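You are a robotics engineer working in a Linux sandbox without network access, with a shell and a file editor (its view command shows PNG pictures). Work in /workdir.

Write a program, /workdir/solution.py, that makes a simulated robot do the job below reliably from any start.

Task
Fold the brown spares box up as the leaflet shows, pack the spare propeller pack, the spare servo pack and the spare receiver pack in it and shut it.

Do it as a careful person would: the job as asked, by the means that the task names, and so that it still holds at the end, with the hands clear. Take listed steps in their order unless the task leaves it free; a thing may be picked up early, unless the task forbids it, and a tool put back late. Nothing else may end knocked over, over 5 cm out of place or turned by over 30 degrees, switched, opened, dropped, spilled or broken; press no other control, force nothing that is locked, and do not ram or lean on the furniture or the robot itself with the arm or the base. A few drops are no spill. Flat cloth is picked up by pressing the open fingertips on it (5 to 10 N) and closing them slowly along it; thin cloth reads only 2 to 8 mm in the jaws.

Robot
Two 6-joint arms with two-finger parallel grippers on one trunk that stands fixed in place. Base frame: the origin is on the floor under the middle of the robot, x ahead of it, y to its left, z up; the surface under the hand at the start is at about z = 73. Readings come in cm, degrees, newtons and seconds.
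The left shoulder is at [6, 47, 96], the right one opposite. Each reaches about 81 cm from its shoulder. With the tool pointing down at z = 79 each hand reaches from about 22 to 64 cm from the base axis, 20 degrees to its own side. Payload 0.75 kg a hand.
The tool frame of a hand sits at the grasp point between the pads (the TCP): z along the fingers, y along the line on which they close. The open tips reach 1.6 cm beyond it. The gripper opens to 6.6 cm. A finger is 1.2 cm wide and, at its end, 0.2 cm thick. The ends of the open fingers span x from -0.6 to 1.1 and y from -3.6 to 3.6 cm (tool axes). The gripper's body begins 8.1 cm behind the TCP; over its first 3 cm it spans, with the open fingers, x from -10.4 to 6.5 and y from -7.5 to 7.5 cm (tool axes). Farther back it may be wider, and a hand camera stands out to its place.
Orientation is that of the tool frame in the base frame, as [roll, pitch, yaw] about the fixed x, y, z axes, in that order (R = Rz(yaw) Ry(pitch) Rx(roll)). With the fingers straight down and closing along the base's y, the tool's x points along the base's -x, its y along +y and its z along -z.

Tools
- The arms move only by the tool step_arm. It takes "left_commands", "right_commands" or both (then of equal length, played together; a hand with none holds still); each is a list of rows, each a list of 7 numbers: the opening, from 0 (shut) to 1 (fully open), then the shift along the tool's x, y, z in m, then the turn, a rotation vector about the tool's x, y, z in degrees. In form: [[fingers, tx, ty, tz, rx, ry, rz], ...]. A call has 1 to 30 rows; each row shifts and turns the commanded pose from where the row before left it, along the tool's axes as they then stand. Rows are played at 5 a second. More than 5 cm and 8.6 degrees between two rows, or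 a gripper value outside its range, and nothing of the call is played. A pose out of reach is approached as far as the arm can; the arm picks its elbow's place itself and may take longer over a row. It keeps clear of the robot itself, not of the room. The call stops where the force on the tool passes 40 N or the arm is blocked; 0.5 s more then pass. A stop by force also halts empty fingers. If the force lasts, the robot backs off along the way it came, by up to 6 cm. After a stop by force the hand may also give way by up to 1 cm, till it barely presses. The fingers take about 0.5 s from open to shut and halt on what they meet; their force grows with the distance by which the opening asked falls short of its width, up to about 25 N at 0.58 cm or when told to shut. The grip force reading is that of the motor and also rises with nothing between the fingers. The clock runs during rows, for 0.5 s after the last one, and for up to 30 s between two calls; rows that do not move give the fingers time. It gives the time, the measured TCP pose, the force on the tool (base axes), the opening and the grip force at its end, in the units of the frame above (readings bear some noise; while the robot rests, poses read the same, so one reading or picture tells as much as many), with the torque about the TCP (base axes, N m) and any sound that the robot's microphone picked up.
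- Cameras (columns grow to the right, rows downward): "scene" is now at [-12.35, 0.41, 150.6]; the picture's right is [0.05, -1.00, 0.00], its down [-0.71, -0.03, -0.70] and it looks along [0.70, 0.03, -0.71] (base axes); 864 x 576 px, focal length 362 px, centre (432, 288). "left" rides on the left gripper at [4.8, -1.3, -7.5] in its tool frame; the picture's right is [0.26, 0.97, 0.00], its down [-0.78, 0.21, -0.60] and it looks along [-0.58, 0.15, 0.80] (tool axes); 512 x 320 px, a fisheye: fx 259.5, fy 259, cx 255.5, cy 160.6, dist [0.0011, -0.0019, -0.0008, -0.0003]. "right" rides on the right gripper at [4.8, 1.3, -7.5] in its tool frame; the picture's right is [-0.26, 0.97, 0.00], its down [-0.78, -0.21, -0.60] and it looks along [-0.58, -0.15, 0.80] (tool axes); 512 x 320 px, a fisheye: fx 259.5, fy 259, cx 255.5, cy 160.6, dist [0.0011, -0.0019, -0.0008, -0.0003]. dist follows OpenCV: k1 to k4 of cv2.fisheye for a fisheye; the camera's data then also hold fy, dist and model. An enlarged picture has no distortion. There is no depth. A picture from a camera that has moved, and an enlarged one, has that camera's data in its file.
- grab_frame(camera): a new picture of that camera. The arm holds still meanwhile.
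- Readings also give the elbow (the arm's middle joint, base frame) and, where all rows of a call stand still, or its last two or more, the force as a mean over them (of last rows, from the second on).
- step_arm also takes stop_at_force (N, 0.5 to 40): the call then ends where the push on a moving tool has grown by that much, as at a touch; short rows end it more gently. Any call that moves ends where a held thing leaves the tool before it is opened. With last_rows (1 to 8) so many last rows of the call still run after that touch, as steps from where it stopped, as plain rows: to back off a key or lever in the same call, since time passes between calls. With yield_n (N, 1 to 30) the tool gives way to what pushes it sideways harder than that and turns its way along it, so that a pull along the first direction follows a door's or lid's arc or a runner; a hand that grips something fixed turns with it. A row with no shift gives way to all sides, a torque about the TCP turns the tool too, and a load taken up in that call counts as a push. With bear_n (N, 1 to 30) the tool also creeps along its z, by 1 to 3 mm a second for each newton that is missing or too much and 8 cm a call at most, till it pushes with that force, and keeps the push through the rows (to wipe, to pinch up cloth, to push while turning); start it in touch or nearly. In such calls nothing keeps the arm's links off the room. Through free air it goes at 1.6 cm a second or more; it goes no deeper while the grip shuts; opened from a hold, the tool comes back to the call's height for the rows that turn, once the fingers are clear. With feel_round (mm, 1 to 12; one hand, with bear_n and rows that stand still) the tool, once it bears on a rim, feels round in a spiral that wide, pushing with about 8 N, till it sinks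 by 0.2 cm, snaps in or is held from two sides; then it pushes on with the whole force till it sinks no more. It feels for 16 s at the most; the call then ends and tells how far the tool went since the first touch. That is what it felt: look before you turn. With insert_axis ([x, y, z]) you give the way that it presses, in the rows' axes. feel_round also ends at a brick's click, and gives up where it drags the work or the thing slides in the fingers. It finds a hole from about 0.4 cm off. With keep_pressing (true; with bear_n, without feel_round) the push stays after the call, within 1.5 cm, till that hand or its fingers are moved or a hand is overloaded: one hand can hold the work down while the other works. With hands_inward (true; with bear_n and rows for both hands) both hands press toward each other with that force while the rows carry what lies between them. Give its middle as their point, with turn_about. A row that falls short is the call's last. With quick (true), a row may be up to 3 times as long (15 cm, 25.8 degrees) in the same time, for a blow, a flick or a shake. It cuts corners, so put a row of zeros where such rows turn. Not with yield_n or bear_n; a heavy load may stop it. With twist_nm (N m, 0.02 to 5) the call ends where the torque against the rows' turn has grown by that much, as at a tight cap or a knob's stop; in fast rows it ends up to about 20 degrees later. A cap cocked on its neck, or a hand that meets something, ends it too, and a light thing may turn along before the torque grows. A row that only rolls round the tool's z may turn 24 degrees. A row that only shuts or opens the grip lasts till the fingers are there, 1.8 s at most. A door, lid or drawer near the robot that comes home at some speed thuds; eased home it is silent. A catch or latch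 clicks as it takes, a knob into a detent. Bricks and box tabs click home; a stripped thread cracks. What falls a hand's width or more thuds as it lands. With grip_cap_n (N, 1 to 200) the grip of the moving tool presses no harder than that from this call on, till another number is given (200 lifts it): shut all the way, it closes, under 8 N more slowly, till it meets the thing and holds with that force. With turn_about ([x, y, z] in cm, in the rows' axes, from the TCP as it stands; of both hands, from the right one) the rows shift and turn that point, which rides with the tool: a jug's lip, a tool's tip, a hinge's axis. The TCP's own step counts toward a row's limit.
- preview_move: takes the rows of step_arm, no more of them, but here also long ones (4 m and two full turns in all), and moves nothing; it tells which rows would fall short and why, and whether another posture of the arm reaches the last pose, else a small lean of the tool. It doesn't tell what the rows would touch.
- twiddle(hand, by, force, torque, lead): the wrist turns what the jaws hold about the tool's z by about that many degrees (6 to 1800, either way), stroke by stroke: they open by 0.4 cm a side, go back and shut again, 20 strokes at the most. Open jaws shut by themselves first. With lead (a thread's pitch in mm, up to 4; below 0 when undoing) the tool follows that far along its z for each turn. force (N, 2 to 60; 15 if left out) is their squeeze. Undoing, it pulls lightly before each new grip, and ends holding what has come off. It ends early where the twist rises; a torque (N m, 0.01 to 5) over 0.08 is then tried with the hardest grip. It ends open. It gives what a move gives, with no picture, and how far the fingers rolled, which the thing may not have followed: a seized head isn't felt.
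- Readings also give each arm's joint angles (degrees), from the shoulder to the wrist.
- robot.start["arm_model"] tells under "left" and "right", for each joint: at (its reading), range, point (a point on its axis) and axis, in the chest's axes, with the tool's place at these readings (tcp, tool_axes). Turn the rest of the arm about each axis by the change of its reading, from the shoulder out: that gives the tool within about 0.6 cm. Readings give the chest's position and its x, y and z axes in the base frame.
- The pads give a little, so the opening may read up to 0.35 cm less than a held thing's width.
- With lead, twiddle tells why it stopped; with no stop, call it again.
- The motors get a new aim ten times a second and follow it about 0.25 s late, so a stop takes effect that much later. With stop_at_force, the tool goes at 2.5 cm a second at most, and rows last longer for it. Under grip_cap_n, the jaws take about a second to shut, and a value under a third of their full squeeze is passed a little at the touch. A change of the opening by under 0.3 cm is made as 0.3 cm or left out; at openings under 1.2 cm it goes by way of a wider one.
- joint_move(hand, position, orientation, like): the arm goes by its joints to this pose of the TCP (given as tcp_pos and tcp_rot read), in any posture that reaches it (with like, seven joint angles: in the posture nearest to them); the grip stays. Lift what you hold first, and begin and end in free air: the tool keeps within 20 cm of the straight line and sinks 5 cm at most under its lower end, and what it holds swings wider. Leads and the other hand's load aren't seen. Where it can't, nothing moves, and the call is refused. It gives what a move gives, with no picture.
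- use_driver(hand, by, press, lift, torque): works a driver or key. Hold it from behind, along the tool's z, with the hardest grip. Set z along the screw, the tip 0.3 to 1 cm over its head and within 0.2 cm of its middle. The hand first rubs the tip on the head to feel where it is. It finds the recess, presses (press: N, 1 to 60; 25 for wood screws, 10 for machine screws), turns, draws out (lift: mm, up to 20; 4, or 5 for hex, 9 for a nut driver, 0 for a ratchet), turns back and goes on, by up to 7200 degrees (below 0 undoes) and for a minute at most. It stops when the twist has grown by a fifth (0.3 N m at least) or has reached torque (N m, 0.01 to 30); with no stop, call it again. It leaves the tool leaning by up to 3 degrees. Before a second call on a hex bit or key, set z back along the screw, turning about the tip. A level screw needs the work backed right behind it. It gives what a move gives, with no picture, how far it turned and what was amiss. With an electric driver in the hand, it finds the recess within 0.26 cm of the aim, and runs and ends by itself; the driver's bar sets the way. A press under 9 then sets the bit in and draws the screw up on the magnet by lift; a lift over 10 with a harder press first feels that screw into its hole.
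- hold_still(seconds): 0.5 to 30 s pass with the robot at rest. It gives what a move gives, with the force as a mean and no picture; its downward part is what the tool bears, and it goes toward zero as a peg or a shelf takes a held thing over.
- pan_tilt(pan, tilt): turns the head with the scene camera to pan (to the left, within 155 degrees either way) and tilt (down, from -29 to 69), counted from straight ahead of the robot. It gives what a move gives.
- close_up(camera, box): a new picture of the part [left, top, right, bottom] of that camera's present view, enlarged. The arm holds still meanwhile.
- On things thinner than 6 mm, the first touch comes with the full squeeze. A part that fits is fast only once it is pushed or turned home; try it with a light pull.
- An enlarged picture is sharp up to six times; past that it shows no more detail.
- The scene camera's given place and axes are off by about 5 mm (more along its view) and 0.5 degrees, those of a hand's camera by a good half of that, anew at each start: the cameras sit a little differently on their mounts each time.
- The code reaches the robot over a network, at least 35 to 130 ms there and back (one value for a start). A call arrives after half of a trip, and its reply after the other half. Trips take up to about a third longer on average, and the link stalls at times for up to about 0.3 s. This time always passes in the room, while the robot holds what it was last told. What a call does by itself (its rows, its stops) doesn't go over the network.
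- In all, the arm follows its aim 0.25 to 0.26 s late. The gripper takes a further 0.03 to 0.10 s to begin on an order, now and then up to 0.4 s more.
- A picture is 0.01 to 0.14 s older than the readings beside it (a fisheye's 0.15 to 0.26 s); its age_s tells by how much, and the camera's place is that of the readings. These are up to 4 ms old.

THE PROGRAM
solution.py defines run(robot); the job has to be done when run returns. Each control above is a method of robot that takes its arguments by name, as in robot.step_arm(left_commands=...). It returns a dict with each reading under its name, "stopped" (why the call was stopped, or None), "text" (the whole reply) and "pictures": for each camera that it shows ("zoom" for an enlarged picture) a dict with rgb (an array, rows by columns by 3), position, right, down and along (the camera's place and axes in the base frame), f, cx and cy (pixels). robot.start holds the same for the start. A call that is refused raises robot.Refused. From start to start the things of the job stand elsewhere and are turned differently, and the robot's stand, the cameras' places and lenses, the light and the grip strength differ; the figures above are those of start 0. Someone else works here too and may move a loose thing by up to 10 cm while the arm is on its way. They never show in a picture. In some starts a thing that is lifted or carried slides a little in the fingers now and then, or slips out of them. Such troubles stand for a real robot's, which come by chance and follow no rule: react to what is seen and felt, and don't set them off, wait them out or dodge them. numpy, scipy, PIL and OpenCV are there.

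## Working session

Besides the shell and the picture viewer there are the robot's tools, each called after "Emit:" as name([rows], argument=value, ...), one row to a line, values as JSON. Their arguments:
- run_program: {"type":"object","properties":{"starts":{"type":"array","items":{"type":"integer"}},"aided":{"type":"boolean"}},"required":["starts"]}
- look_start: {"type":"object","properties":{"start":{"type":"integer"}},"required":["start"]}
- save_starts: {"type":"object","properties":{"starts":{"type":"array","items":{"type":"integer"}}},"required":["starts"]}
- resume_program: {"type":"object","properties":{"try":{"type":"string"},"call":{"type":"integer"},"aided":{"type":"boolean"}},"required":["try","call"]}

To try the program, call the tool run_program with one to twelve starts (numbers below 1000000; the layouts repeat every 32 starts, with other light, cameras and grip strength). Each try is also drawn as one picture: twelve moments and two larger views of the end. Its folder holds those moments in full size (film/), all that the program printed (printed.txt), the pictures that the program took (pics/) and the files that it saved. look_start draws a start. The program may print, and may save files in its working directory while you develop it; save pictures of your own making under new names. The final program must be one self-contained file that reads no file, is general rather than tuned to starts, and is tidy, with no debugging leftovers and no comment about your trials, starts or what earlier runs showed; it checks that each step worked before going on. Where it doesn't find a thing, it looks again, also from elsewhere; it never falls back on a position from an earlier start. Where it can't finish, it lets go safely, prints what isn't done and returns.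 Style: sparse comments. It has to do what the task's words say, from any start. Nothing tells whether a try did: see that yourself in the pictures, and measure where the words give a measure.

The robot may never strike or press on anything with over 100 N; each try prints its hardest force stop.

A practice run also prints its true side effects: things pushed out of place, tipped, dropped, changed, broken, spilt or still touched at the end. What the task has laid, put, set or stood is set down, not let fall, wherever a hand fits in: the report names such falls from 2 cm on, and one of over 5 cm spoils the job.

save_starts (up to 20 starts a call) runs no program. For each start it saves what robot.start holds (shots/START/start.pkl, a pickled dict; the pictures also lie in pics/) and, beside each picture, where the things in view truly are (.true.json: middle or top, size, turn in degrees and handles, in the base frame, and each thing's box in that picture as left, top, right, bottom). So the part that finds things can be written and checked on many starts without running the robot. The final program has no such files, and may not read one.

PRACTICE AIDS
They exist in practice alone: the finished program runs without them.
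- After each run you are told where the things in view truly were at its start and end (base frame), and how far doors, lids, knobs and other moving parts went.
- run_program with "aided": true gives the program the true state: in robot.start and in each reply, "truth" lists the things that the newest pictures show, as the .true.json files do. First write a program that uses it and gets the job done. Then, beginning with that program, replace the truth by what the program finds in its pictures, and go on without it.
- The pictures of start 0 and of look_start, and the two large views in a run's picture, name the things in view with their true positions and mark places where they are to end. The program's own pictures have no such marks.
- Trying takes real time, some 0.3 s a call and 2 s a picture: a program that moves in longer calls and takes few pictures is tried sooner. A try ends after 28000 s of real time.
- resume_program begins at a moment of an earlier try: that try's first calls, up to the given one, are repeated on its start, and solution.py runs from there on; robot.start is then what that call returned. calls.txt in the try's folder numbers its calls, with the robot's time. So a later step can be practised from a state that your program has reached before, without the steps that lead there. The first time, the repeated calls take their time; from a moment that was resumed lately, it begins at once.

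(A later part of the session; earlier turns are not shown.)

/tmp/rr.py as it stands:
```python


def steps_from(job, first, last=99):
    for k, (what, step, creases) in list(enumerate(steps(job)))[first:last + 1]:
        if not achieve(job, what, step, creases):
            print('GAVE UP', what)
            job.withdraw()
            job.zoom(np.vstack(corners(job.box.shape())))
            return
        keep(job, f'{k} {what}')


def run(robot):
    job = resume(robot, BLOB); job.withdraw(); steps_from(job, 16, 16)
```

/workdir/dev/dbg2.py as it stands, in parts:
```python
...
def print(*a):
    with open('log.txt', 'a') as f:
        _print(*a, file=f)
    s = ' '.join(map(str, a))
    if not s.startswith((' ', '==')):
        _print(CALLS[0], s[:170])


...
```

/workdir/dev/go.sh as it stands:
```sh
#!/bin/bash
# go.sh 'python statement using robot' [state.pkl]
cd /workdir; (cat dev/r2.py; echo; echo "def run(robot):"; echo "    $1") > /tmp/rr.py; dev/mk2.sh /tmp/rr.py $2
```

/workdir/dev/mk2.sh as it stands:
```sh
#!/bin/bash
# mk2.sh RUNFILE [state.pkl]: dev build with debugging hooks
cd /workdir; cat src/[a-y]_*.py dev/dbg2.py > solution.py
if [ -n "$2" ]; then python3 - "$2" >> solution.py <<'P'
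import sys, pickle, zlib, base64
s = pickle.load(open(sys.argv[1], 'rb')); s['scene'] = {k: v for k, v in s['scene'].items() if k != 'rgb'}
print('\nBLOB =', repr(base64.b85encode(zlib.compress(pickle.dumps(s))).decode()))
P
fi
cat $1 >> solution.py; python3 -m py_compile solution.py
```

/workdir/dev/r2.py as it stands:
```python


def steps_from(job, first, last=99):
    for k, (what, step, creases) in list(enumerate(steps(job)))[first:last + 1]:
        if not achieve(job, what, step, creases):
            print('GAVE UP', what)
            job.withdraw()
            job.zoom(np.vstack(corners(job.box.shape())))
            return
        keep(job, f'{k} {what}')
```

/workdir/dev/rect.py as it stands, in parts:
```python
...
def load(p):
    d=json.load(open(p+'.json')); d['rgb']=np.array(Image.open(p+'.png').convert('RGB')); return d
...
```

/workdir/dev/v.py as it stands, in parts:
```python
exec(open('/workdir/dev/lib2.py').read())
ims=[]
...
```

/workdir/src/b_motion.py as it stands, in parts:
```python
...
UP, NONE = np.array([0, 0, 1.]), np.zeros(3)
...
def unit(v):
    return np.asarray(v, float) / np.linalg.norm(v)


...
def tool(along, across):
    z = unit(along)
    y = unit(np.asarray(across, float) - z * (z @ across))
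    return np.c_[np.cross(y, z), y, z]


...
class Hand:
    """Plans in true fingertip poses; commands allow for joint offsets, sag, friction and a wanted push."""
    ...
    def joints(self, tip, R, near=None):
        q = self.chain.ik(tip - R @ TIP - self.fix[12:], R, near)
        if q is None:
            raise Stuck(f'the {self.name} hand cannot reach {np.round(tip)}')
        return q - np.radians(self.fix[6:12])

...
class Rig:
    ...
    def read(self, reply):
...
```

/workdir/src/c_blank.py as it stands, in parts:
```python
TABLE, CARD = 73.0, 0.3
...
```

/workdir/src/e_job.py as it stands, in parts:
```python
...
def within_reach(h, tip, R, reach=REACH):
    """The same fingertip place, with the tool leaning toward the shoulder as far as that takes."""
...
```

```bash
cd /workdir
cat > /tmp/t1.py <<'E'
exec(open('/workdir/dev/lib2.py').read().replace('[a-d]', '[a-y]'))
h=Hand(1,'left')
c=np.array([64.7,8,TABLE])
R = within_reach(h, c + 2 * UP, tool(-UP, np.cross(h.chain.s - c, UP)))['R']
print(np.degrees(np.arccos(-R[2,2])))
home=(h.chain.s-c)*[1,1,0]; far=np.linalg.norm(home)-51; way=far*unit(home*[1,.5,0]); print(way)
q=None
for tip in [c+6*UP,c+2*UP]+[c+2*UP+way*s for s in np.linspace(0,1,15)]+[c+14*UP+way]:
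    q=h.joints(tip,R,q); print(tip.round(1),np.degrees(q).round(1), np.linalg.norm(tip-R[:,2]*21.57-h.chain.s).round(1))
E
python3 /tmp/t1.py; python3 - <<'E'
import json
for f in ('470_left','476_left','487_left'):
    print(json.load(open(f'/workdir/runs/099_start184/pics/{f}.json')))
E
```

```text
45.99999999999999
[-18.48   6.14   0.  ]
[64.7  8.  79. ] [-33.6  56.5  60.1   0.   17.4  -0. ] 55.0
[64.7  8.  75. ] [-33.6  61.3  58.8   0.   13.9  -0. ] 55.3
[64.7  8.  75. ] [-33.6  61.3  58.8   0.   13.9  -0. ] 55.3
[63.4  8.4 75. ] [-34.   58.5  64.7   1.5  10.8  -1.7] 54.0
[62.1  8.9 75. ] [-34.4  56.   70.1   4.2   7.9  -4.7] 52.6
[60.7  9.3 75. ] [-34.8  53.8  75.    9.5   5.3 -10.3] 51.3
[59.4  9.8 75. ] [-35.3  51.7  79.6  23.5   3.  -24.7] 50.0
[58.1 10.2 75. ] [-35.8  49.7  83.9  75.3   1.6 -76.7] 48.7
[56.8 10.6 75. ] [ -36.3   47.9   88.   134.     2.7 -135.9] 47.3
[55.5 11.1 75. ] [ -36.8   46.2   91.9  150.2    4.6 -152.5] 46.0
[54.1 11.5 75. ] [ -37.4   44.5   95.7  156.1    6.7 -158.9] 44.7
[52.8 11.9 75. ] [ -38.    43.    99.3  158.9    8.7 -162.1] 43.4
[51.5 12.4 75. ] [ -38.6   41.5  102.7  160.4   10.8 -164.2] 42.1
[50.2 12.8 75. ] [ -39.3   40.1  106.1  161.2   12.7 -165.5] 40.8
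[48.9 13.3 75. ] [ -40.    38.8  109.3  161.5   14.7 -166.6] 39.6
[47.5 13.7 75. ] [ -40.8   37.5  112.5  161.7   16.6 -167.4] 38.3
[46.2 14.1 75. ] [ -41.6   36.3  115.6  161.6   18.5 -168.1] 37.0
[46.2 14.1 87. ] [-41.6  17.8 115.4  80.2   5.8 -85.7] 37.0
{'position': [51.42, 23.89, 88.34], 'right': [0.099, 0.9658, -0.2399], 'down': [0.4324, 0.1753, 0.8845], 'along': [0.8962, -0.1912, -0.4002], 'f': 259.5, 'cx': 255.5, 'cy': 160.6, 'fy': 259.0, 'dist': [0.0011, -0.0019, -0.0008, -0.0003], 'model': 'fisheye', 'age_s': 0.229}
{'position': [49.9, 18.35, 83.26], 'right': [0.2475, 0.9241, -0.2912], 'down': [0.2072, 0.2432, 0.9476], 'along': [0.9464, -0.2949, -0.1313], 'f': 259.5, 'cx': 255.5, 'cy': 160.6, 'fy': 259.0, 'dist': [0.0011, -0.0019, -0.0008, -0.0003], 'model': 'fisheye', 'age_s': 0.211}
{'position': [49.84, 18.33, 83.32], 'right': [0.2466, 0.924, -0.2924], 'down': [0.2085, 0.244, 0.9471], 'along': [0.9464, -0.2946, -0.1325], 'f': 259.5, 'cx': 255.5, 'cy': 160.6, 'fy': 259.0, 'dist': [0.0011, -0.0019, -0.0008, -0.0003], 'model': 'fisheye', 'age_s': 0.224}
```

```bash
cd /workdir; cat dev/dbg2.py; dev/go.sh 'steps_from(Job(robot), 0)'
```

```text
import pickle
SHORT = {'right side': ('side', 1), 'left side': ('side', -1), 'right front ear': ('front ear', 1), 'left front ear': ('front ear', -1), 'front wall': 'front', 'wall top': 'top',
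         'inner wall': 'inner', 'right back ear': ('back ear', 1), 'left back ear': ('back ear', -1), 'back wall': 'back', 'lid': 'lid', 'right lid wing': ('wing', 1),
         'left lid wing': ('wing', -1), 'lid flap': 'flap'}
ABBR = dict(zip(SHORT.values(), 'rs ls rfe lfe fw top iw rbe lbe bw lid rw lw flap'.split()))
TRUE, SEEN, SAID, DRY, CALLS, VIEWS = {}, {}, {}, False, [0], []
np.set_printoptions(suppress=True, precision=1, linewidth=200)
_call, _look, _view = Rig.call, Job.look, View.__init__


_print = print


def print(*a):
    with open('log.txt', 'a') as f:
        _print(*a, file=f)
    s = ' '.join(map(str, a))
    if not s.startswith((' ', '==')):
        _print(CALLS[0], s[:170])


def fmt(v):
    if isinstance(v, (tuple, list, np.ndarray)):
        return '[' + ' '.join(f'{x:.1f}'.replace('.0', '').replace('-0 ', '0 ') if abs(x) < 5 or not isinstance(v, np.ndarray) else f'{x:.0f}' for x in v) + ']'
    return f'{v:.2f}' if isinstance(v, float) else str(v)


def call(self, control, **k):
    CALLS[0] += 1
    FLIP[0] = self.flip[1, 1]
    reply = _call(self, control, **k)
    TRUE.update({x['name']: x for x in reply.get('truth', [])})
    odd = [l for l in reply['text'].splitlines() if l.startswith(('heard', 'stopped')) or 'out of reach' in l]
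    if odd or reply['stopped']:
        print(f'  >>{CALLS[0]}', (reply['stopped'] or '')[:110], *[l[:110] for l in odd if not l.startswith('stopped')])
    return reply


def true_angles(job):
    m = int(job.rig.flip[1, 1])
    return {(v if isinstance(v, str) else (v[0], v[1] * m)): TRUE['brown spares box ' + k]['now'] for k, v in SHORT.items() if 'brown spares box ' + k in TRUE}


def true_pose(job):
    b = TRUE['brown spares box']
    p = np.array([*b['centre'][:2], b['yaw']])
    return p if job.rig.flip[1, 1] > 0 else p * [1, -1, -1] + [0, 0, 180]


def true_offset(job, h, pack):
    t = TRUE.get(f'spare {pack.name} pack')
    return t and [*((job.rig.flip @ t['centre'] - h.at) @ h.facing), t['tilt']]


def note(job, label, *values, peek=None):
    s = ''
    if peek and TRUE and PEEK:
        job.rig.call('grab_frame', camera=peek.name) if peek is not True else job.zoom(np.vstack(corners(job.box.shape())))
        now = true_angles(job)
        s = ' '.join(f'{ABBR[k]}={a:.0f}' for k, a in now.items() if abs(a - SEEN.get(k, 0)) > 2.5)
        SEEN.update(now)
    print(f' {CALLS[0]} {label}', *map(fmt, values), s)


def view(self, rig, picture, hand=None):
    _view(self, rig, picture, hand)
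    self.saved = dict(picture=picture, hand=hand and hand.side, reply={k: v for k, v in rig.last.items() if k not in ('pictures', 'truth')}, call=CALLS[0])


def look(self, *hands, scans=()):
    box = self.box
    before = dict(pose=box.pose.copy(), angles=dict(box.angles))
    try:
        _look(self, *hands, scans=scans)
    finally:
        if not DRY:
            q = sum((np.abs(e.errors(box.shape())) < .17).sum() for e in box.found) / max(40, sum(len(e.seen) for e in box.found))
            true = true_angles(self) if TRUE else box.angles
            d = (box.pose - true_pose(self) + 180) % 360 - 180 if TRUE else NONE
            s = ' '.join(f'{ABBR[k]}={a:.0f}' + (f'({box.angles[k] - a:+.0f})' if abs(box.angles[k] - a) > 1.5 else '') for k, a in true.items()
                         if abs(a - SAID.get(k, (0, 0))[0]) > 2.5 or abs(box.angles[k] - a - SAID.get(k, (0, 0))[1]) > 3 or any(k in x[0] for x in scans))
            SAID.update({k: (a, box.angles[k] - a) for k, a in true.items() if ' ' + ABBR[k] + '=' in ' ' + s})
            SEEN.update(true)
            if s or np.abs(d - SAID.get('d', 9)).max() > .45 or apart(box.pose, SAID.get('pose', NONE)) > 1 or q < .7:
                print(f' {CALLS[0]} look {box.pose[0]:.1f},{box.pose[1]:.1f},{box.pose[2]:.0f} e{fmt(d)} q{q:.2f}', s)
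                SAID.update(d=d, pose=box.pose)
            with open('looks.pkl', 'ab') as f:
                pickle.dump(dict(call=CALLS[0], before=before, scans=scans, views=[e.view.saved for e in box.found], true=true, pose=box.pose, angles=dict(box.angles),
                                 true_pose=box.pose - d, fix=(self.rig.head, self.rig.A.fix, self.rig.B.fix), flip=self.rig.flip), f)


_find = Pack.find


def find(self, view):
    ok = _find(self, view)
    t = TRUE.get(f'spare {self.name} pack')
    if t:
        m = FLIP[0]
        true = np.array([t['centre'][0], t['centre'][1] * m, t['yaw'] * m])
        d = (self.pose - true + 90) % 180 - 90 if ok else NONE
        if not ok or np.abs(d / [1, 1, 6]).max() > .8 or np.linalg.norm(true[:2] - SAID.get(self.name, NONE[:2])) > .7 or t['tilt'] > 3:
            print(f' {CALLS[0]} find {self.name} {"hand" if view.hand else "head"} {ok} true {true[0]:.1f},{true[1]:.1f},{true[2]:.0f} z{t["centre"][2]:.1f} tilt{t["tilt"]} e{fmt(d)}')
        SAID[self.name] = true[:2]
    return ok


Pack.find, FLIP = find, [1]


def keep(job, name):
    """State for a resumed run."""
    state = dict(fix=(job.rig.head, job.rig.A.fix, job.rig.B.fix), flip=job.rig.flip, pose=job.box.pose, angles=job.box.angles, table=job.table and vars(job.table),
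                 packs=[p.pose for p in job.packs], scene={k: v for k, v in job.scene.items() if k != 'rgb'}, hands=[{k: getattr(h, k) for k in ('q', 'cmd', 'tip', 'R', 'lead', 'force', 'grip')} for h in job.rig.hands],
                 names=[p.name for p in job.packs], calls=CALLS[0], locked=job.box.locked, clicks=job.rig.clicks, extra={k: v for k, v in vars(job).items() if k not in ('rig', 'box', 'table', 'packs', 'scene', 'pans')})
    pickle.dump(state, open(f'state_{CALLS[0]}.pkl', 'wb'))
    print(f'== {name} @{CALLS[0]}')


def resume(robot, blob):
    import base64, zlib
    state = pickle.loads(zlib.decompress(base64.b85decode(blob)))
    job = Job(robot)
    job.rig = rig = Rig(robot, robot.start, state['flip'][1, 1] < 0)
    rig.head, rig.A.fix, rig.B.fix = state['fix']
    rig.sync()
    for h, saved in zip(rig.hands, state['hands']):
        vars(h).update(saved)
    job.box.pose, job.box.angles, job.scene, CALLS[0] = state['pose'], state['angles'], state['scene'], state['calls']
    job.scene['rgb'] = np.zeros((576, 864, 3), np.uint8)
    job.table = Table.__new__(Table)
    vars(job.table).update(state['table'])
    vars(job).update({'long_end': int(state['flip'][1, 1]), **state['extra']}, laden=None)
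    for p in job.packs:
        p.limits = job.table.right - 2, job.table.left + 2
    job.box.locked, rig.clicks = state.get('locked', set()), state.get('clicks', 0)
    for name, pose in zip(state.get('names', ('servo', 'receiver', 'propeller')), state['packs']):
        next(p for p in job.packs if p.name == name).pose = pose
    return job


PEEK = True
Rig.call, Job.look, View.__init__ = call, look, view
```

Emit:
run_program(starts=[184,150,123,111], aided=true)

```text
start 184: the program ran to its end; ended at 899 s after 512 calls; force stops 0; side effects: none; picture: runs/100_start184/film.png
truly, at the start (base frame, cm): brown spares box middle [43.5, -2.0, 73.1], turned 179.0 degrees; spare propeller pack middle [38.3, -45.8, 73.9], turned 17.0 degrees; brown spares box inside top [43.5, -2.2, 73.3], turned 179.0 degrees; spare servo pack middle [65.1, 17.8, 74.0], turned 20.0 degrees; spare receiver pack middle [51.2, 23.7, 74.0], turned -116.0 degrees; brown spares box right front ear middle [32.6, 9.8, 73.1], turned to -0.0 degrees (shut 90.0, open 0.0); brown spares box front wall middle [43.6, 9.5, 73.1], turned to -0.0 degrees (shut 90.0, open 0.0); brown spares box wall top middle [43.7, 12.2, 73.1], turned to -0.0 degrees (shut 90.0, open 0.0); brown spares box right back ear middle [32.4, -13.4, 73.1], turned to 0.0 degrees (shut 90.0, open 0.0); brown spares box inner wall middle [43.7, 14.8, 73.1], turned to 0.0 degrees (shut 90.0, open 0.0); brown spares box right side middle [32.5, -1.9, 73.1], turned to 0.0 degrees (shut 90.0, open 0.0); brown spares box back wall middle [43.3, -13.6, 73.1], turned to -0.0 degrees (shut 90.0, open 0.0); brown spares box right lid wing middle [33.2, -24.8, 73.1], turned to 0.0 degrees (shut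 90.0, open 0.0); brown spares box lid middle [43.2, -24.6, 73.1], turned to 0.0 degrees (shut 90.0, open 0.0); brown spares box left front ear middle [54.6, 9.6, 73.1], turned to -0.0 degrees (shut 90.0, open 0.0); brown spares box left back ear middle [54.3, -13.6, 73.1], turned to 0.0 degrees (shut 90.0, open 0.0)
truly, at the end (base frame, cm): brown spares box middle [37.5, 3.7, 73.1], turned 173.0 degrees; brown spares box inside top [37.4, 3.6, 73.3], turned 173.0 degrees; brown spares box wall top middle [38.5, 12.5, 77.9], turned to 83.6 degrees (shut 90.0, open 0.0); brown spares box front wall middle [38.5, 12.9, 75.5], turned to 89.4 degrees (shut 90.0, open 0.0); brown spares box inner wall middle [38.4, 12.1, 75.6], turned to 95.5 degrees (shut 90.0, open 0.0); brown spares box lid flap middle [38.4, 11.7, 75.4], turned to 85.3 degrees (shut 90.0, open 0.0)
truly, parts that move: brown spares box right front ear turns from 90 (shut) to 0 (open) degrees: -0 at the start, -34.2 to 159.2 on the way, 89.6 at the end; brown spares box front wall turns from 90 (shut) to 0 (open) degrees: -0 at the start, -0 to 90.6 on the way, 89.4 at the end; brown spares box wall top turns from 90 (shut) to 0 (open) degrees: -0 at the start, -0 to 89.3 on the way, 83.6 at the end; brown spares box right back ear turns from 90 (shut) to 0 (open) degrees: 0 at the start, -34.2 to 159.6 on the way, 89.4 at the end; brown spares box inner wall turns from 90 (shut) to 0 (open) degrees: 0 at the start, 0 to 110.8 on the way, 95.5 at the end; brown spares box right side turns from 90 (shut) to 0 (open) degrees: 0 at the start, 0 to 148.6 on the way, 90 at the end; brown spares box back wall turns from 90 (shut) to 0 (open) degrees: -0 at the start, -0.5 to 90.6 on the way, 87.4 at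 the end; brown spares box right lid wing turns from 90 (shut) to 0 (open) degrees: 0 at the start, -0.2 to 155.5 on the way, 92.8 at the end

start 150: the program ran to its end; ended at 951 s after 558 calls; force stops 0; side effects: none; picture: runs/100_start150/film.png
truly, at the start (base frame, cm): brown spares box middle [48.0, 0.5, 73.1], turned -173.0 degrees; spare propeller pack middle [38.5, -38.8, 73.9], turned 112.0 degrees; brown spares box inside top [48.1, 0.3, 73.3], turned -173.0 degrees; spare servo pack middle [33.7, 28.1, 74.0], turned 169.0 degrees; spare receiver pack middle [66.0, 23.9, 74.0], turned 19.0 degrees; brown spares box right lid wing middle [40.9, -23.4, 73.1], turned to 0.0 degrees (shut 90.0, open 0.0); brown spares box right back ear middle [38.5, -12.2, 73.1], turned to 0.0 degrees (shut 90.0, open 0.0); brown spares box lid middle [50.8, -21.9, 73.1], turned to 0.0 degrees (shut 90.0, open 0.0); brown spares box back wall middle [49.4, -11.0, 73.1], turned to -0.0 degrees (shut 90.0, open 0.0); brown spares box lid flap middle [52.1, -32.4, 73.1], turned to 0.0 degrees (shut 90.0, open 0.0); brown spares box right front ear middle [35.7, 10.8, 73.1], turned to -0.0 degrees (shut 90.0, open 0.0); brown spares box left lid wing middle [60.8, -21.0, 73.1], turned to 0.0 degrees (shut 90.0, open 0.0); brown spares box right side middle [37.1, -0.9, 73.1], turned to 0.0 degrees (shut 90.0, open 0.0); brown spares box left back ear middle [60.4, -9.6, 73.1], turned to 0.0 degrees (shut 90.0, open 0.0); brown spares box wall top middle [46.3, 14.6, 73.1], turned to -0.0 degrees (shut 90.0, open 0.0); brown spares box front wall middle [46.6, 11.9, 73.1], turned to -0.0 degrees (shut 90.0, open 0.0)
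truly, at the end (base frame, cm): brown spares box middle [36.7, 4.0, 73.1], turned 173.0 degrees; brown spares box inside top [36.7, 3.8, 73.3], turned 173.0 degrees; brown spares box right front ear middle [32.0, 13.4, 75.5], turned to 89.6 degrees (shut 90.0, open 0.0); brown spares box wall top middle [37.7, 12.8, 77.9], turned to 86.2 degrees (shut 90.0, open 0.0); brown spares box front wall middle [37.7, 13.1, 75.5], turned to 89.4 degrees (shut 90.0, open 0.0); brown spares box inner wall middle [37.6, 12.4, 75.6], turned to 92.9 degrees (shut 90.0, open 0.0); brown spares box lid flap middle [37.6, 12.0, 75.3], turned to 85.0 degrees (shut 90.0, open 0.0)
truly, parts that move: brown spares box right lid wing turns from 90 (shut) to 0 (open) degrees: 0 at the start, -0.1 to 154.6 on the way, 92.4 at the end; brown spares box right back ear turns from 90 (shut) to 0 (open) degrees: 0 at the start, -66 to 159.5 on the way, 89.4 at the end; brown spares box lid turns from 90 (shut) to 0 (open) degrees: 0 at the start, -7 to 94.7 on the way, 94.7 at the end; brown spares box back wall turns from 90 (shut) to 0 (open) degrees: -0 at the start, -0.3 to 90.6 on the way, 87.5 at the end; brown spares box lid flap turns from 90 (shut) to 0 (open) degrees: 0 at the start, -62.2 to 108.8 on the way, 85 at the end; brown spares box right front ear turns from 90 (shut) to 0 (open) degrees: -0 at the start, -66.1 to 159.6 on the way, 89.6 at the end; brown spares box left lid wing turns from 90 (shut) to 0 (open) degrees: 0 at the start, 0 to 154.2 on the way, 92.3 at the end; brown spares box right side turns from 90 (shut) to 0 (open) degrees: 0 at the start, 0 to 157.3 on the way, 90.3 at the end

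start 123: the program ran to its end; ended at 870 s after 507 calls; force stops 0; side effects: none; picture: runs/100_start123/film.png
truly, at the start (base frame, cm): brown spares box middle [42.4, 8.6, 73.1], turned 148.0 degrees; spare propeller pack middle [60.5, -24.8, 73.9], turned 85.0 degrees; brown spares box inside top [42.4, 8.5, 73.3], turned 148.0 degrees; spare servo pack middle [43.7, 35.4, 74.0], turned 141.0 degrees; spare receiver pack middle [58.3, 31.4, 74.0], turned -86.0 degrees; brown spares box back wall middle [36.4, -1.2, 73.1], turned to -0.0 degrees (shut 90.0, open 0.0); brown spares box lid middle [30.6, -10.5, 73.1], turned to -0.0 degrees (shut 90.0, open 0.0); brown spares box right front ear middle [39.3, 24.4, 73.1], turned to 0.0 degrees (shut 90.0, open 0.0); brown spares box left back ear middle [45.8, -6.9, 73.1], turned to 0.0 degrees (shut 90.0, open 0.0); brown spares box right back ear middle [27.1, 4.6, 73.1], turned to 0.0 degrees (shut 90.0, open 0.0); brown spares box left lid wing middle [39.0, -16.1, 73.1], turned to 0.0 degrees (shut 90.0, open 0.0); brown spares box right lid wing middle [21.9, -5.5, 73.1], turned to 0.0 degrees (shut 90.0, open 0.0); brown spares box lid flap middle [25.1, -19.5, 73.1], turned to 0.0 degrees (shut 90.0, open 0.0); brown spares box right side middle [33.1, 14.4, 73.1], turned to 0.0 degrees (shut 90.0, open 0.0); brown spares box wall top middle [49.9, 20.7, 73.1], turned to -0.0 degrees (shut 90.0, open 0.0); brown spares box inner wall middle [51.3, 23.0, 73.1], turned to -0.0 degrees (shut 90.0, open 0.0)
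truly, at the end (base frame, cm): brown spares box middle [36.7, 3.8, 73.1], turned 173.0 degrees; brown spares box inside top [36.7, 3.7, 73.3], turned 173.0 degrees; brown spares box wall top middle [37.9, 12.6, 77.9], turned to 84.9 degrees (shut 90.0, open 0.0); brown spares box front wall middle [37.9, 12.9, 75.5], turned to 89.4 degrees (shut 90.0, open 0.0); brown spares box inner wall middle [37.8, 12.2, 75.6], turned to 94.2 degrees (shut 90.0, open 0.0); brown spares box lid flap middle [37.8, 11.8, 75.4], turned to 85.3 degrees (shut 90.0, open 0.0)
truly, parts that move: brown spares box back wall turns from 90 (shut) to 0 (open) degrees: -0 at the start, -0.4 to 90.6 on the way, 87.4 at the end; brown spares box lid turns from 90 (shut) to 0 (open) degrees: -0 at the start, -7 to 94.4 on the way, 94.4 at the end; brown spares box right front ear turns from 90 (shut) to 0 (open) degrees: 0 at the start, -38.3 to 159.4 on the way, 89.6 at the end; brown spares box left back ear turns from 90 (shut) to 0 (open) degrees: 0 at the start, -52.6 to 158.4 on the way, 89.4 at the end; brown spares box right back ear turns from 90 (shut) to 0 (open) degrees: 0 at the start, -38.2 to 159.3 on the way, 89.4 at the end; brown spares box left lid wing turns from 90 (shut) to 0 (open) degrees: 0 at the start, 0 to 152.9 on the way, 91.4 at the end; brown spares box right lid wing turns from 90 (shut) to 0 (open) degrees: 0 at the start, 0 to 153.6 on the way, 91.8 at the end; brown spares box lid flap turns from 90 (shut) to 0 (open) degrees: 0 at the start, -64.1 to 104.4 on the way, 85.3 at the end

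start 111: the program ran to its end; ended at 875 s after 517 calls; force stops 0; side effects: none; picture: runs/100_start111/film.png
truly, at the start (base frame, cm): brown spares box middle [41.1, 14.0, 73.1], turned -172.0 degrees; spare propeller pack middle [50.9, -26.5, 73.9], turned -162.0 degrees; brown spares box inside top [41.2, 13.8, 73.3], turned -172.0 degrees; spare servo pack middle [56.9, 33.7, 74.0], turned 95.0 degrees; spare receiver pack middle [44.8, 43.8, 74.0], turned 141.0 degrees; brown spares box right back ear middle [31.8, 1.1, 73.1], turned to 0.0 degrees (shut 90.0, open 0.0); brown spares box right lid wing middle [34.3, -10.0, 73.1], turned to 0.0 degrees (shut 90.0, open 0.0); brown spares box back wall middle [42.7, 2.5, 73.1], turned to -0.0 degrees (shut 90.0, open 0.0); brown spares box lid middle [44.2, -8.4, 73.1], turned to 0.0 degrees (shut 90.0, open 0.0); brown spares box inner wall middle [38.8, 30.7, 73.1], turned to 0.0 degrees (shut 90.0, open 0.0); brown spares box wall top middle [39.2, 28.0, 73.1], turned to -0.0 degrees (shut 90.0, open 0.0); brown spares box right side middle [30.2, 12.4, 73.1], turned to 0.0 degrees (shut 90.0, open 0.0); brown spares box front wall middle [39.6, 25.4, 73.1], turned to -0.0 degrees (shut 90.0, open 0.0); brown spares box left front ear middle [50.4, 27.1, 73.1], turned to -0.0 degrees (shut 90.0, open 0.0); brown spares box left back ear middle [53.6, 4.1, 73.1], turned to 0.0 degrees (shut 90.0, open 0.0); brown spares box left lid wing middle [54.2, -7.3, 73.1], turned to 0.0 degrees (shut 90.0, open 0.0)
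truly, at the end (base frame, cm): brown spares box middle [37.3, 4.4, 73.1], turned 173.0 degrees; brown spares box inside top [37.2, 4.3, 73.3], turned 173.0 degrees; brown spares box wall top middle [38.3, 13.2, 77.9], turned to 81.9 degrees (shut 90.0, open 0.0); brown spares box front wall middle [38.3, 13.6, 75.5], turned to 89.5 degrees (shut 90.0, open 0.0); brown spares box inner wall middle [38.2, 12.9, 75.6], turned to 97.2 degrees (shut 90.0, open 0.0); brown spares box lid flap middle [38.2, 12.4, 75.4], turned to 85.4 degrees (shut 90.0, open 0.0); brown spares box right side middle [28.7, 5.4, 75.5], turned to 90.8 degrees (shut 90.0, open 0.0)
truly, parts that move: brown spares box right back ear turns from 90 (shut) to 0 (open) degrees: 0 at the start, -53.6 to 158.4 on the way, 89.5 at the end; brown spares box right lid wing turns from 90 (shut) to 0 (open) degrees: 0 at the start, -0.1 to 153.9 on the way, 92.1 at the end; brown spares box back wall turns from 90 (shut) to 0 (open) degrees: -0 at the start, -0.3 to 90.5 on the way, 87.4 at the end; brown spares box lid turns from 90 (shut) to 0 (open) degrees: 0 at the start, -7.1 to 94.3 on the way, 94.3 at the end; brown spares box inner wall turns from 90 (shut) to 0 (open) degrees: 0 at the start, 0 to 110.6 on the way, 97.2 at the end; brown spares box wall top turns from 90 (shut) to 0 (open) degrees: -0 at the start, -0 to 83.6 on the way, 81.9 at the end; brown spares box right side turns from 90 (shut) to 0 (open) degrees: 0 at the start, 0 to 153.7 on the way, 90.8 at the end; brown spares box front wall turns from 90 (shut) to 0 (open) degrees: -0 at the start, -0 to 90.6 on the way, 89.5 at the end
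```

```bash
cd /workdir; sed -n '/== 13/,$p' runs/100_start184/log.txt | cut -c1-200 | head -60; for s in 184 150 123 111; do echo "--- $s"; sed -n '/== 1 /,/== 3 /p' runs/100_start$s/log.txt | cut -c1-260; done; for s in 150 123 111; do echo; cat runs/099_start$s/printed.txt; done;  cat runs/092_start76/printed.txt
```

```text
== 13 fold the flap @391
 405 grip propeller 3.81 [-1.7 -0.3 2.5] -0.45 [-0.8 -0.2 -0.5 0] 
 408 look 37.3,3.5,173 e[-0 0 -0.3] q0.91 bw=30
 412 over -0.25 [-0.6 0.2 -0.4 8] 
 414 set 3.81 [1.1 1.2 4.5] [0.1 -0.1 -0.1] 
 418 find propeller head True true 36.5,-1.3,173 z74.2 tilt0 e[0.3 0 -0]
== 14 pack the propeller pack @418
 426 find servo head True true 54.1,20.6,22 z74.0 tilt0 e[0.5 0 0.9]
 434 grip servo 4.28 [-3.2 1.5 3.7] 0.20 [0.1 0.1 -0.6 0] 
 440 over 0.20 [-0 0.1 -0.4 1] 
 442 set 4.28 [-0.6 1.6 5] [0.1 0.3 0] 
 446 find servo head True true 34.4,7.5,84 z74.3 tilt0 e[0.4 0.1 -0.5]
== 15 pack the servo pack @446
 456 grip receiver 4.32 [-3.7 1.1 2.1] -0.10 [-0.4 -0 -0.6 0] 
 462 over -0.10 [-0.3 -0.1 -0.5 0] 
 464 set 4.32 [-2.2 3 6] [-0.3 0 -0] 
 469 find receiver head True true 40.6,5.9,-98 z74.3 tilt0 e[0.6 0.1 -4]
== 16 pack the receiver pack @469
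 484 look 37.3,3.6,173 e[0 -0 -0.3] q0.75 bw=91 lid=66 flap=54(-3)
 484 opening 22.59 [-2.6 -4.9 2.5] 
 486 A on [-9.2 10.4] [-2.3 -1.9 -0.7] [-3.9 3.9 2] flap=60
 489 tuck [-8.3 10.1 0.8 4.9 9.1 -2.4] flap=71
 491 tuck [-8.1 10 1 5 9.1 -1.7] flap=79
 493 tuck [-7.6 9 2.2 4.9 9.1 -1] flap=98
 495 tuck [-7.6 8.1 2.6 2.7 9.1 -0.4] lid=69 flap=101
 497 tuck [-7.7 7.1 2.5 1.3 9.1 0.1] lid=74
 499 tuck [-7.7 6.2 2.6 0.5 9.2 0.7] lid=79
  >>500 stopped in row 3 (left hand): the held thing left the tool; the commanded pose is now the measured one
 502 tuck [-8 5.2 2.3 2.8 9.3 1.1] lid=86 flap=95
 505 look 37.5,3.7,173 e[-0 0 -0.1] q0.89 bw=87 lid=87 flap=90(-17)
 507 down [1.4 -1.9 3.4] 4.39 lid=94 flap=85
 511 look 37.5,3.8,173 e[-0 0.1 0.1] q0.88 bw=87 lid=94(-3) flap=85(-7)
 512 find propeller head False true 36.8,-1.1,173 z74.2 tilt0 e[0 0 0]
 512 find servo head False true 34.6,7.7,84 z74.3 tilt0 e[0 0 0]
 512 find receiver head False true 40.7,6.2,-98 z74.3 tilt0 e[0 0 0]
== 17 shut the lid @512
--- 184
== 1 make room for folding @90
 97 drag [5 8 -0.4] [3.1 -7 9] [1.9 -1.4 0] [-4.3 -9 16] 
 99 look 44.1,2.5,179 e[0.1 -0.1 -0.8] q0.95 
 109 edge 0.09 [13.4 0] [19 -6 -13] [12 0.2 24] 
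 115 lift 2:[16.6,0.9,-0.2,-27.1] 5:[15.8,0.6,1.3,-27.7] 9:[18,4.3,-2.6,-28.2] 13:[13.6,-1.6,6.3,-27.5] 22:[15.6,1.9,2.1,-28.1] 0.41 3.72 [0.7 0.2 -0.5] rs=23
 119 look 44.3,2.5,179 e[0.2 -0.2 -0.7] q0.96 rs=6
 124   30 [13.1 1.2] [13 -1.5 3] [-7 6 -22] [10 -4.7 20] 
 125   60 [10.6 3] [7 0.7 -3.3] [-8 5 -21] [9 -4.2 22] 
 126   105 [7.9 3.3] [2.1 5 1.8] [-3.9 1.2 -19] [9 2.5 11] 
 127   133 [6.4 2.5] [4.2 1.1 -7] [-4.5 0.4 -18] [9 2.5 12] 
 137 pressed 2.48 [6 1.9] 8 [0.4 0.5 0.6] [-5 -1.1 17] rs=149 rfe=-34 rbe=-34
 141 look 44.4,2.8,179 e[0.2 -0.1 -0.3] q0.76 rs=86(-2) rfe=-15(+2) rbe=-15(-2)
== 2 fold up the right side @141
 148 drag [-4.1 1.1 0.8] [8 -0.1 9] [-2.3 -1.1 0.2] [7 0.8 9] 
 150 look 38.1,2.6,179 e[0.1 -0.1 -0.7] q0.81 
 160 edge -0.01 [13.2 0.1] [-18 0.9 2.4] [-9 0.5 25] 
 163 lift 8:[15.5,2.1,3,-33.3] 18:[15.7,1.4,2.5,-29.4] 0.20 0.00 [-0.2 -0.4 -0.5] ls=18
 167 look 38.2,2.8,179 e[0.1 -0.1 -0.7] q0.82 ls=3
 172   30 [13 1.4] [-9 -3.4 0.4] [11 2.5 -21] [-11 -0.3 17] 
 173   60 [10.7 3.1] [-8 -0.5 -2.7] [11 2.5 -21] [-10 -0.4 17] 
 174   105 [6.9 2.7] [-3.7 -0.3 -7] [6 2.5 -15] [-4.7 -0.7 11] 
 175   133 [6.4 2.4] [-6 1.2 -9] [5 1.1 -14] [-5 0.6 10] 
 186 pressed 2.35 [5.9 1.9] 9 [0.4 0.4 0.5] [4.1 -0.5 15] ls=148 lfe=-31 lbe=-31
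 190 look 38.1,3.1,181 e[0.1 -0.1 -0.5] q0.84 ls=87 lfe=-14 lbe=-14(-10)
== 3 fold up the left side @190
--- 150
== 1 make room for folding @109
 116 drag [0.6 3.6 0.2] [5 -4.4 7] [-3.8 1.8 -0.2] [8 -1.9 8] 
 118 look 44.5,5.2,182 e[0.6 -0 -0.4] q0.95 
 128 edge 0.13 [13.2 0.1] [17 -1.9 -4.9] [9 -4.8 25] 
 134 lift 4:[15.9,1.1,3.6,-22.2] 8:[17.7,3.5,0.4,-23.6] 12:[15,0.2,5.8,-23.8] 15:[15.5,0.7,6.2,-24.9] 20:[16.2,1.6,3.5,-25] 0.36 3.30 [0.9 0.5 0.2] rs=22
 138 look 44.7,5.4,181 e[0.6 -0.1 -0.6] q0.96 rs=5
 143   30 [13 1.2] [15 -3.6 0.6] [-10 1.4 -24] [12 -1.9 21] 
 144   60 [12.5 2.3] [14 -1.8 3.8] [-10 1.4 -24] [12 0.5 20] 
 145   105 [7.6 3.6] [2.4 3 -1] [-2.5 3.5 -18] [0.5 -3.6 15] 
 146   133 [6.2 2.7] [0.8 3.6 -2.2] [-2.5 3.5 -18] [2.4 -2.8 15] 
 156 pressed 2.65 [5.7 2.1] 8 [0.4 0.5 0.6] [-1.8 -2.3 16] rs=148 rfe=-31 rbe=-31
 160 look 44.8,5.6,181 e[0.5 -0.1 -0.8] q0.77 rs=86(-2) rfe=-12(+2) rbe=-12(-2)
 164   105 [7 3.4] [3.5 -1.5 -5] [-4 1.3 -14] [4.1 -2.8 16] 
 165   133 [5.9 2.4] [2 0.6 -4.6] [-4 1.3 -14] [4.6 -2.1 16] 
 175 pressed 2.41 [5.4 1.6] 8 [0.4 0.6 0.8] [1 -2 11] rs=157 rfe=-66 rbe=-66
 179 look 45.0,5.9,181 e[0.6 -0.1 -0.8] q0.69 rs=91(-2) rfe=-31(+2) rbe=-31
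== 2 fold up the right side @179
 186 drag [-5 0.5 0.8] [5 1.9 9] [-2 -2.3 -0.5] [7 2.3 9] 
 188 look 37.9,3.0,180 e[0.4 -0 -0.3] q0.84 
 198 edge 0.05 [13.5 0.3] [-15 -2.6 -2.8] [-14 -2 27] 
 201 lift 10:[16.2,1.1,2.6,-23.6] 20:[13.7,3.6,-0.7,-22.7] 0.26 0.00 [-1.2 -0.8 -0.1] ls=20
 205 look 38.0,3.2,180 e[0.5 -0 -0.9] q0.83 ls=4
 210   30 [13.1 1.4] [-8 -5 -3.6] [11 2.7 -20] [-12 0.4 18] 
 211   60 [11.7 3.5] [-4.5 -7 -12] [11 2.7 -20] [-11 0.9 18] 
 212   105 [7.1 3] [-2.4 -2.7 -6] [6 1.3 -15] [-5 -0.2 13] 
 213   133 [6.5 2.5] [-6 0.2 -10] [6 1.3 -15] [-4.8 0.1 13] 
 225 pressed 2.45 [6 1.9] 10 [0.4 0.4 0.5] [8 -2.7 15] ls=150 lfe=-39 lbe=-39
 229 look 38.0,3.4,181 e[0.6 -0 -0.1] q0.84 ls=88 lfe=-21 lbe=-21(-3)
== 3 fold up the left side @229
--- 123
== 1 make room for folding @70
 77 drag [-1.7 -3.5 -0.5] [6 -2.4 1.4] [-0.6 -2.6 0.7] [-11 -1.2 17] 
 79 look 45.3,6.0,173 e[0.4 0 -0.3] q0.95 
 86 drag [-1.3 1.9 -0.2] [9 -0.3 8] [-1.2 -0.5 0.5] [-9 -2.6 11] 
 88 look 44.8,6.1,177 e[0.4 -0 0] q0.95 
 98 edge 0.03 [13.3 0] [17 -2.6 -4.9] [4.1 -10 26] 
 105 lift 2:[15.1,-0.3,6.6,-20.9] 5:[16.2,2,5.1,-17.9] 9:[17.3,2.5,3.7,-17.1] 14:[16.4,2.1,5,-17.5] 18:[13.5,-1.8,9.5,-19] 25:[15.2,1.7,6.2,-20.9] 0.49 3.52 [1.5 -0.8 -0.6] rs=26
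 109 look 44.9,6.4,177 e[0.2 -0 0.1] q0.96 rs=8(+2)
 114   30 [13.2 0.9] [13 -1.8 7] [-9 3.9 -21] [8 -6 23] 
 115   60 [12.8 2] [14 -1.9 6] [-9 3.9 -21] [9 -6 22] 
 116   105 [7.7 3.5] [6 -0.1 -7] [-3.5 2.8 -13] [6 -1.3 15] 
 117   133 [6.4 2.5] [2.3 3 -4.6] [-3.4 2.8 -14] [6 -0.7 15] 
 128 pressed 2.49 [5.8 1.9] 9 [0.4 0.5 0.6] [-4.5 -0.8 19] rs=150 rfe=-38 rbe=-38
 132 look 45.2,6.5,176 e[0.3 -0.1 0.4] q0.76 rs=87 rfe=-17(+2) rbe=-17(-2)
== 2 fold up the right side @132
 139 drag [-6 0.2 -0.1] [7 1.1 8] [-1.3 -1.2 -0.1] [6 2 9] 
 141 look 38.3,3.1,178 e[0.4 -0 0.1] q0.82 
 148 drag [-2.8 1.6 0.2] [7 0.6 8] [-2.1 -1.2 0.2] [3.5 3.4 4.9] 
 150 look 37.2,2.6,180 e[0.3 -0 -0.3] q0.89 
 160 edge 0.18 [13.3 0.2] [-15 -2.6 -2.5] [-13 1.8 23] 
 164 lift 5:[14.5,2.9,-0.5,-29.8] 13:[15.1,2.1,0.1,-29.2] 23:[16.7,0.5,1.8,-28.4] 0.40 -0.18 [-0.7 -0.1 0] ls=24
 168 look 37.2,2.8,180 e[0.3 -0 0] q0.87 ls=7
 173   30 [13 1.6] [-10 -3.5 1.7] [9 -1.3 -18] [-9 1.3 17] 
 174   60 [11.5 3.5] [-9 -2.1 -6] [9 -1.3 -18] [-8 2.2 17] 
 175   105 [7.1 2.9] [-4.2 -0.7 -4.7] [6 1.7 -12] [-5 -1.2 11] 
 176   133 [6.5 2.5] [-7 0.7 -7] [7 2.8 -13] [-5 -0.6 10] 
 189 pressed 2.44 [5.9 1.8] 11 [0.4 0.4 0.7] [11 -6 14] ls=154 lfe=-53 lbe=-53
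 193 look 37.2,3.1,180 e[0.3 -0.1 0.4] q0.88 ls=90 lfe=-32 lbe=-32(+8)
== 3 fold up the left side @193
--- 111
== 1 make room for folding @91
 98 drag [0.1 1.3 -0.3] [-7 10 15] [2.1 -6 -0.1] [4.3 6 8] 
 100 look 43.4,6.9,182 e[0.1 -0.3 -0.7] q0.95 
 107 drag [-1.2 -0 -0.5] [-6 9 13] [0.4 -3.2 -0] [6 6 9] 
 109 look 43.6,6.0,180 e[0.1 -0.3 -0.5] q0.96 
 119 edge 0.05 [13.3 0.1] [17 -0.9 -3.1] [7 -3.3 22] 
 125 lift 2:[14.3,-2,8.7,-20.7] 6:[18.1,4.3,2.8,-21.7] 12:[17.2,3.3,2.4,-20.5] 17:[16.4,2.2,2.9,-21.4] 22:[14.7,-0.1,4.2,-25.5] 0.37 2.84 [-1.3 -0.7 -1] rs=22
 129 look 43.7,6.2,180 e[0.1 -0.3 -0.6] q0.96 rs=6
 134   30 [13.2 0.9] [14 -2.5 4.3] [-10 2.3 -17] [14 -1.5 20] 
 135   60 [12.7 2.1] [15 -2.4 4] [-10 2.3 -17] [13 -1.4 19] 
 136   105 [7.8 3.3] [2.5 3.3 0.4] [-4.6 0.2 -12] [6 1.1 14] 
 137   133 [6.5 2.4] [1.9 3.9 -2.1] [-4.6 0.2 -13] [7 1.7 14] 
 147 pressed 2.40 [5.9 1.7] 8 [0.4 0.5 0.7] [-3 -2.3 16] rs=154 rfe=-54 rbe=-54
 151 look 43.6,6.4,180 e[0 -0.3 0.2] q0.78 rs=88 rfe=-25 rbe=-25(-2)
== 2 fold up the right side @151
 158 drag [-7 -3 -0.7] [7 0.4 7] [-1 -3.6 -0.5] [7 2.2 8] 
 160 look 38.1,2.9,179 e[-0 -0.3 -0.6] q0.74 
 170 edge 0.17 [13.5 0.2] [-18 0.7 -0.5] [-17 -4.4 27] 
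 174 lift 8:[17,0.3,3.2,-21.5] 15:[14.3,3,-0.5,-20.8] 24:[15.9,1.4,-1.7,-19.8] 0.44 -0.81 [1.5 0.2 0.2] ls=25
 178 look 38.1,3.0,180 e[0 -0.3 -0.5] q0.79 ls=7
 183   30 [13 1.7] [-11 -1.9 0.7] [6 -6 -24] [-9 1.4 22] 
 184   60 [10.5 3] [-7 0.2 -0.9] [6 -6 -24] [-8 1.7 22] 
 185   105 [7.1 2.7] [-4.7 -0.2 -3.9] [-0.2 -8 -18] [-6 -3.9 18] 
 186   133 [6.7 2.5] [-8 2.3 -7] [-0.6 -9 -18] [-6 -2.6 18] 
 198 pressed 2.44 [6.3 2] 10 [0.4 0.4 0.5] [14 -7 14] ls=148 lfe=-34 lbe=-34
 202 look 38.2,3.5,180 e[-0 -0.3 0.2] q0.82 ls=87 lfe=-16 lbe=-16(-8)
== 3 fold up the left side @202

fold up the right side: stopped in row 9 (right hand): the force on the tool passed its limit at 40 N (the readings are from after the stop); the commanded pose is now the measured one
The box is folded, packed and shut.

fold up the right side: stopped in row 9 (right hand): the force on the tool passed its limit at 40 N (the readings are from after the stop); the commanded pose is now the measured one
The box is folded, packed and shut.

fold up the right side: stopped in row 3 (right hand): the force on the tool passed its limit at 40 N (the readings are from after the stop); the commanded pose is now the measured one
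The box is folded, packed and shut.
fold up the right side: stopped in row 2 (right hand): the force on the tool passed its limit at 40 N (the readings are from after the stop); the commanded pose is now the measured one
The box is folded, packed and shut.
```

```bash
cd /workdir; for r in 099_start150 099_start123 099_start111 092_start76; do echo "-- $r"; python3 - $r <<'E'
import sys
L=[l.split() for l in open(f'/workdir/runs/{sys.argv[1]}/calls.txt') if l[0].isdigit()]
t0=0; out=[]
for l in L:
    t=float(l[1]); out.append(f"{l[0]}:{l[3][:1] if l[3]!='step_arm' else ''}{t-t0:.1f}"); t0=t
print(' '.join(out[66:175]))
E
done
```

```text
-- 099_start150
67:c2.4 68:c0.6 69:c0.3 70:c0.2 71:c0.2 72:c0.2 73:j1.9 74:1.8 75:1.1 76:g0.1 77:2.9 78:2.1 79:1.8 80:g0.1 81:1.4 82:3.0 83:g0.1 84:1.2 85:1.9 86:3.8 87:j1.6 88:c0.0 89:c0.3 90:j1.5 91:1.6 92:1.1 93:g0.1 94:2.5 95:2.2 96:2.4 97:g0.1 98:1.4 99:3.0 100:g0.0 101:1.2 102:1.8 103:3.8 104:j1.5 105:c0.1 106:j2.3 107:j2.3 108:c0.1 109:g0.1 110:g0.1 111:3.2 112:3.8 113:2.8 114:c0.1 115:j3.6 116:j1.2 117:c0.1 118:g0.1 119:g0.1 120:3.3 121:1.8 122:3.2 123:2.3 124:1.6 125:1.6 126:1.8 127:1.6 128:1.7 129:j2.3 130:j1.2 131:j1.8 132:c0.1 133:c1.2 134:c0.2 135:c0.2 136:j2.4 137:j2.4 138:c0.0 139:g0.2 140:g0.1 141:3.2 142:1.7 143:3.2 144:2.4 145:1.4 146:1.4 147:1.3 148:1.4 149:1.4 150:1.3 151:1.5 152:3.2 153:3.4 154:c0.0 155:g0.2 156:3.5 157:1.7 158:2.8 159:2.2 160:2.0 161:1.7 162:1.8 163:1.6 164:1.4 165:0.9 166:1.0 167:1.0 168:0.9 169:1.0 170:1.0 171:0.9 172:4.0 173:3.0 174:c0.1 175:g0.2
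-- 099_start123
67:c0.5 68:c0.2 69:c0.2 70:c0.2 71:j2.1 72:j2.2 73:c0.0 74:g0.2 75:g0.0 76:3.5 77:4.6 78:2.8 79:c0.0 80:j1.4 81:j0.8 82:c0.1 83:g0.1 84:g0.1 85:3.4 86:2.4 87:2.8 88:c0.0 89:j3.5 90:j1.2 91:c0.1 92:g0.1 93:g0.1 94:3.2 95:1.8 96:3.1 97:2.2 98:1.6 99:1.5 100:1.8 101:1.5 102:1.8 103:j2.1 104:j1.1 105:j1.8 106:c0.0 107:c1.4 108:c0.2 109:c0.2 110:j2.1 111:j2.0 112:c0.1 113:g0.1 114:g0.1 115:3.4 116:2.4 117:2.8 118:c0.0 119:j3.5 120:j1.3 121:c0.0 122:g0.1 123:g0.1 124:3.2 125:1.8 126:3.2 127:2.3 128:1.4 129:1.3 130:1.4 131:1.5 132:1.4 133:2.9 134:3.4 135:c0.0 136:g0.2 137:3.3 138:1.8 139:2.8 140:2.1 141:2.0 142:1.7 143:1.8 144:1.5 145:1.4 146:0.9 147:1.0 148:0.9 149:1.0 150:0.9 151:0.9 152:1.0 153:1.0 154:0.9 155:4.0 156:2.9 157:c0.1 158:g0.1 159:j3.0 160:j3.2 161:c0.1 162:g0.1 163:g0.1 164:3.5 165:3.7 166:2.8 167:c0.1 168:j1.1 169:j0.8 170:c0.1 171:g0.1 172:g0.1 173:3.3 174:2.4 175:2.7
-- 099_start111
67:c2.4 68:c0.6 69:c0.1 70:c0.2 71:c0.2 72:c0.3 73:j1.4 74:2.4 75:1.2 76:g0.0 77:2.9 78:2.2 79:1.7 80:g0.1 81:1.3 82:3.0 83:g0.1 84:1.2 85:1.7 86:3.8 87:j1.8 88:j1.3 89:c0.0 90:j2.4 91:j1.9 92:c0.1 93:g0.1 94:g0.1 95:3.3 96:3.8 97:2.8 98:c0.0 99:j1.2 100:j1.1 101:c0.0 102:g0.2 103:g0.0 104:3.4 105:2.4 106:2.7 107:c0.1 108:j3.6 109:j1.2 110:c0.1 111:g0.1 112:g0.1 113:3.2 114:1.8 115:3.1 116:2.5 117:1.4 118:1.4 119:1.3 120:1.4 121:1.3 122:3.0 123:3.4 124:c0.0 125:g0.2 126:3.5 127:1.8 128:2.8 129:2.1 130:2.0 131:1.8 132:0.9 133:1.6 134:1.6 135:1.8 136:1.6 137:1.8 138:j2.1 139:j1.2 140:j1.8 141:c0.1 142:c1.4 143:c0.2 144:c0.2 145:j2.4 146:j2.3 147:c0.0 148:g0.2 149:g0.0 150:3.3 151:1.8 152:2.7 153:2.2 154:2.0 155:1.7 156:1.8 157:1.6 158:1.3 159:1.0 160:1.0 161:0.9 162:1.0 163:0.9 164:1.0 165:0.9 166:1.0 167:4.0 168:3.0 169:c0.0 170:g0.1 171:j3.0 172:j3.2 173:c0.1 174:g0.1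 175:g0.1
-- 092_start76
67:c1.0 68:c0.3 69:c0.2 70:c0.3 71:c0.4 72:j1.7 73:1.7 74:1.2 75:g0.2 76:5.2 77:4.6 78:2.7 79:4.2 80:j1.7 81:j1.3 82:c0.1 83:j2.3 84:j2.2 85:c0.1 86:g0.2 87:g0.2 88:3.5 89:3.1 90:2.8 91:c0.2 92:j1.4 93:j1.1 94:c0.2 95:g0.2 96:g0.2 97:3.5 98:2.4 99:2.9 100:c0.1 101:j3.8 102:j1.3 103:c0.2 104:g0.2 105:g0.1 106:3.4 107:1.9 108:3.2 109:2.5 110:1.4 111:1.5 112:1.4 113:1.5 114:1.4 115:1.5 116:3.0 117:3.5 118:c0.1 119:g0.3 120:3.6 121:1.8 122:2.9 123:2.2 124:2.1 125:1.8 126:1.0 127:1.7 128:1.7 129:1.9 130:1.7 131:1.9 132:j2.2 133:j1.4 134:j1.9 135:c0.1 136:j3.8 137:j2.4 138:c0.1 139:g0.3 140:g0.1 141:3.4 142:2.0 143:3.3 144:2.5 145:1.4 146:1.4 147:1.5 148:1.4 149:3.1 150:3.4 151:c0.2 152:g0.2 153:3.6 154:1.8 155:2.9 156:2.2 157:2.1 158:1.8 159:1.9 160:1.6 161:1.5 162:1.0 163:1.1 164:1.0 165:1.1 166:1.0 167:1.1 168:1.0 169:1.1 170:4.0 171:3.1 172:c0.1 173:g0.2 174:j3.8 175:j3.3
```

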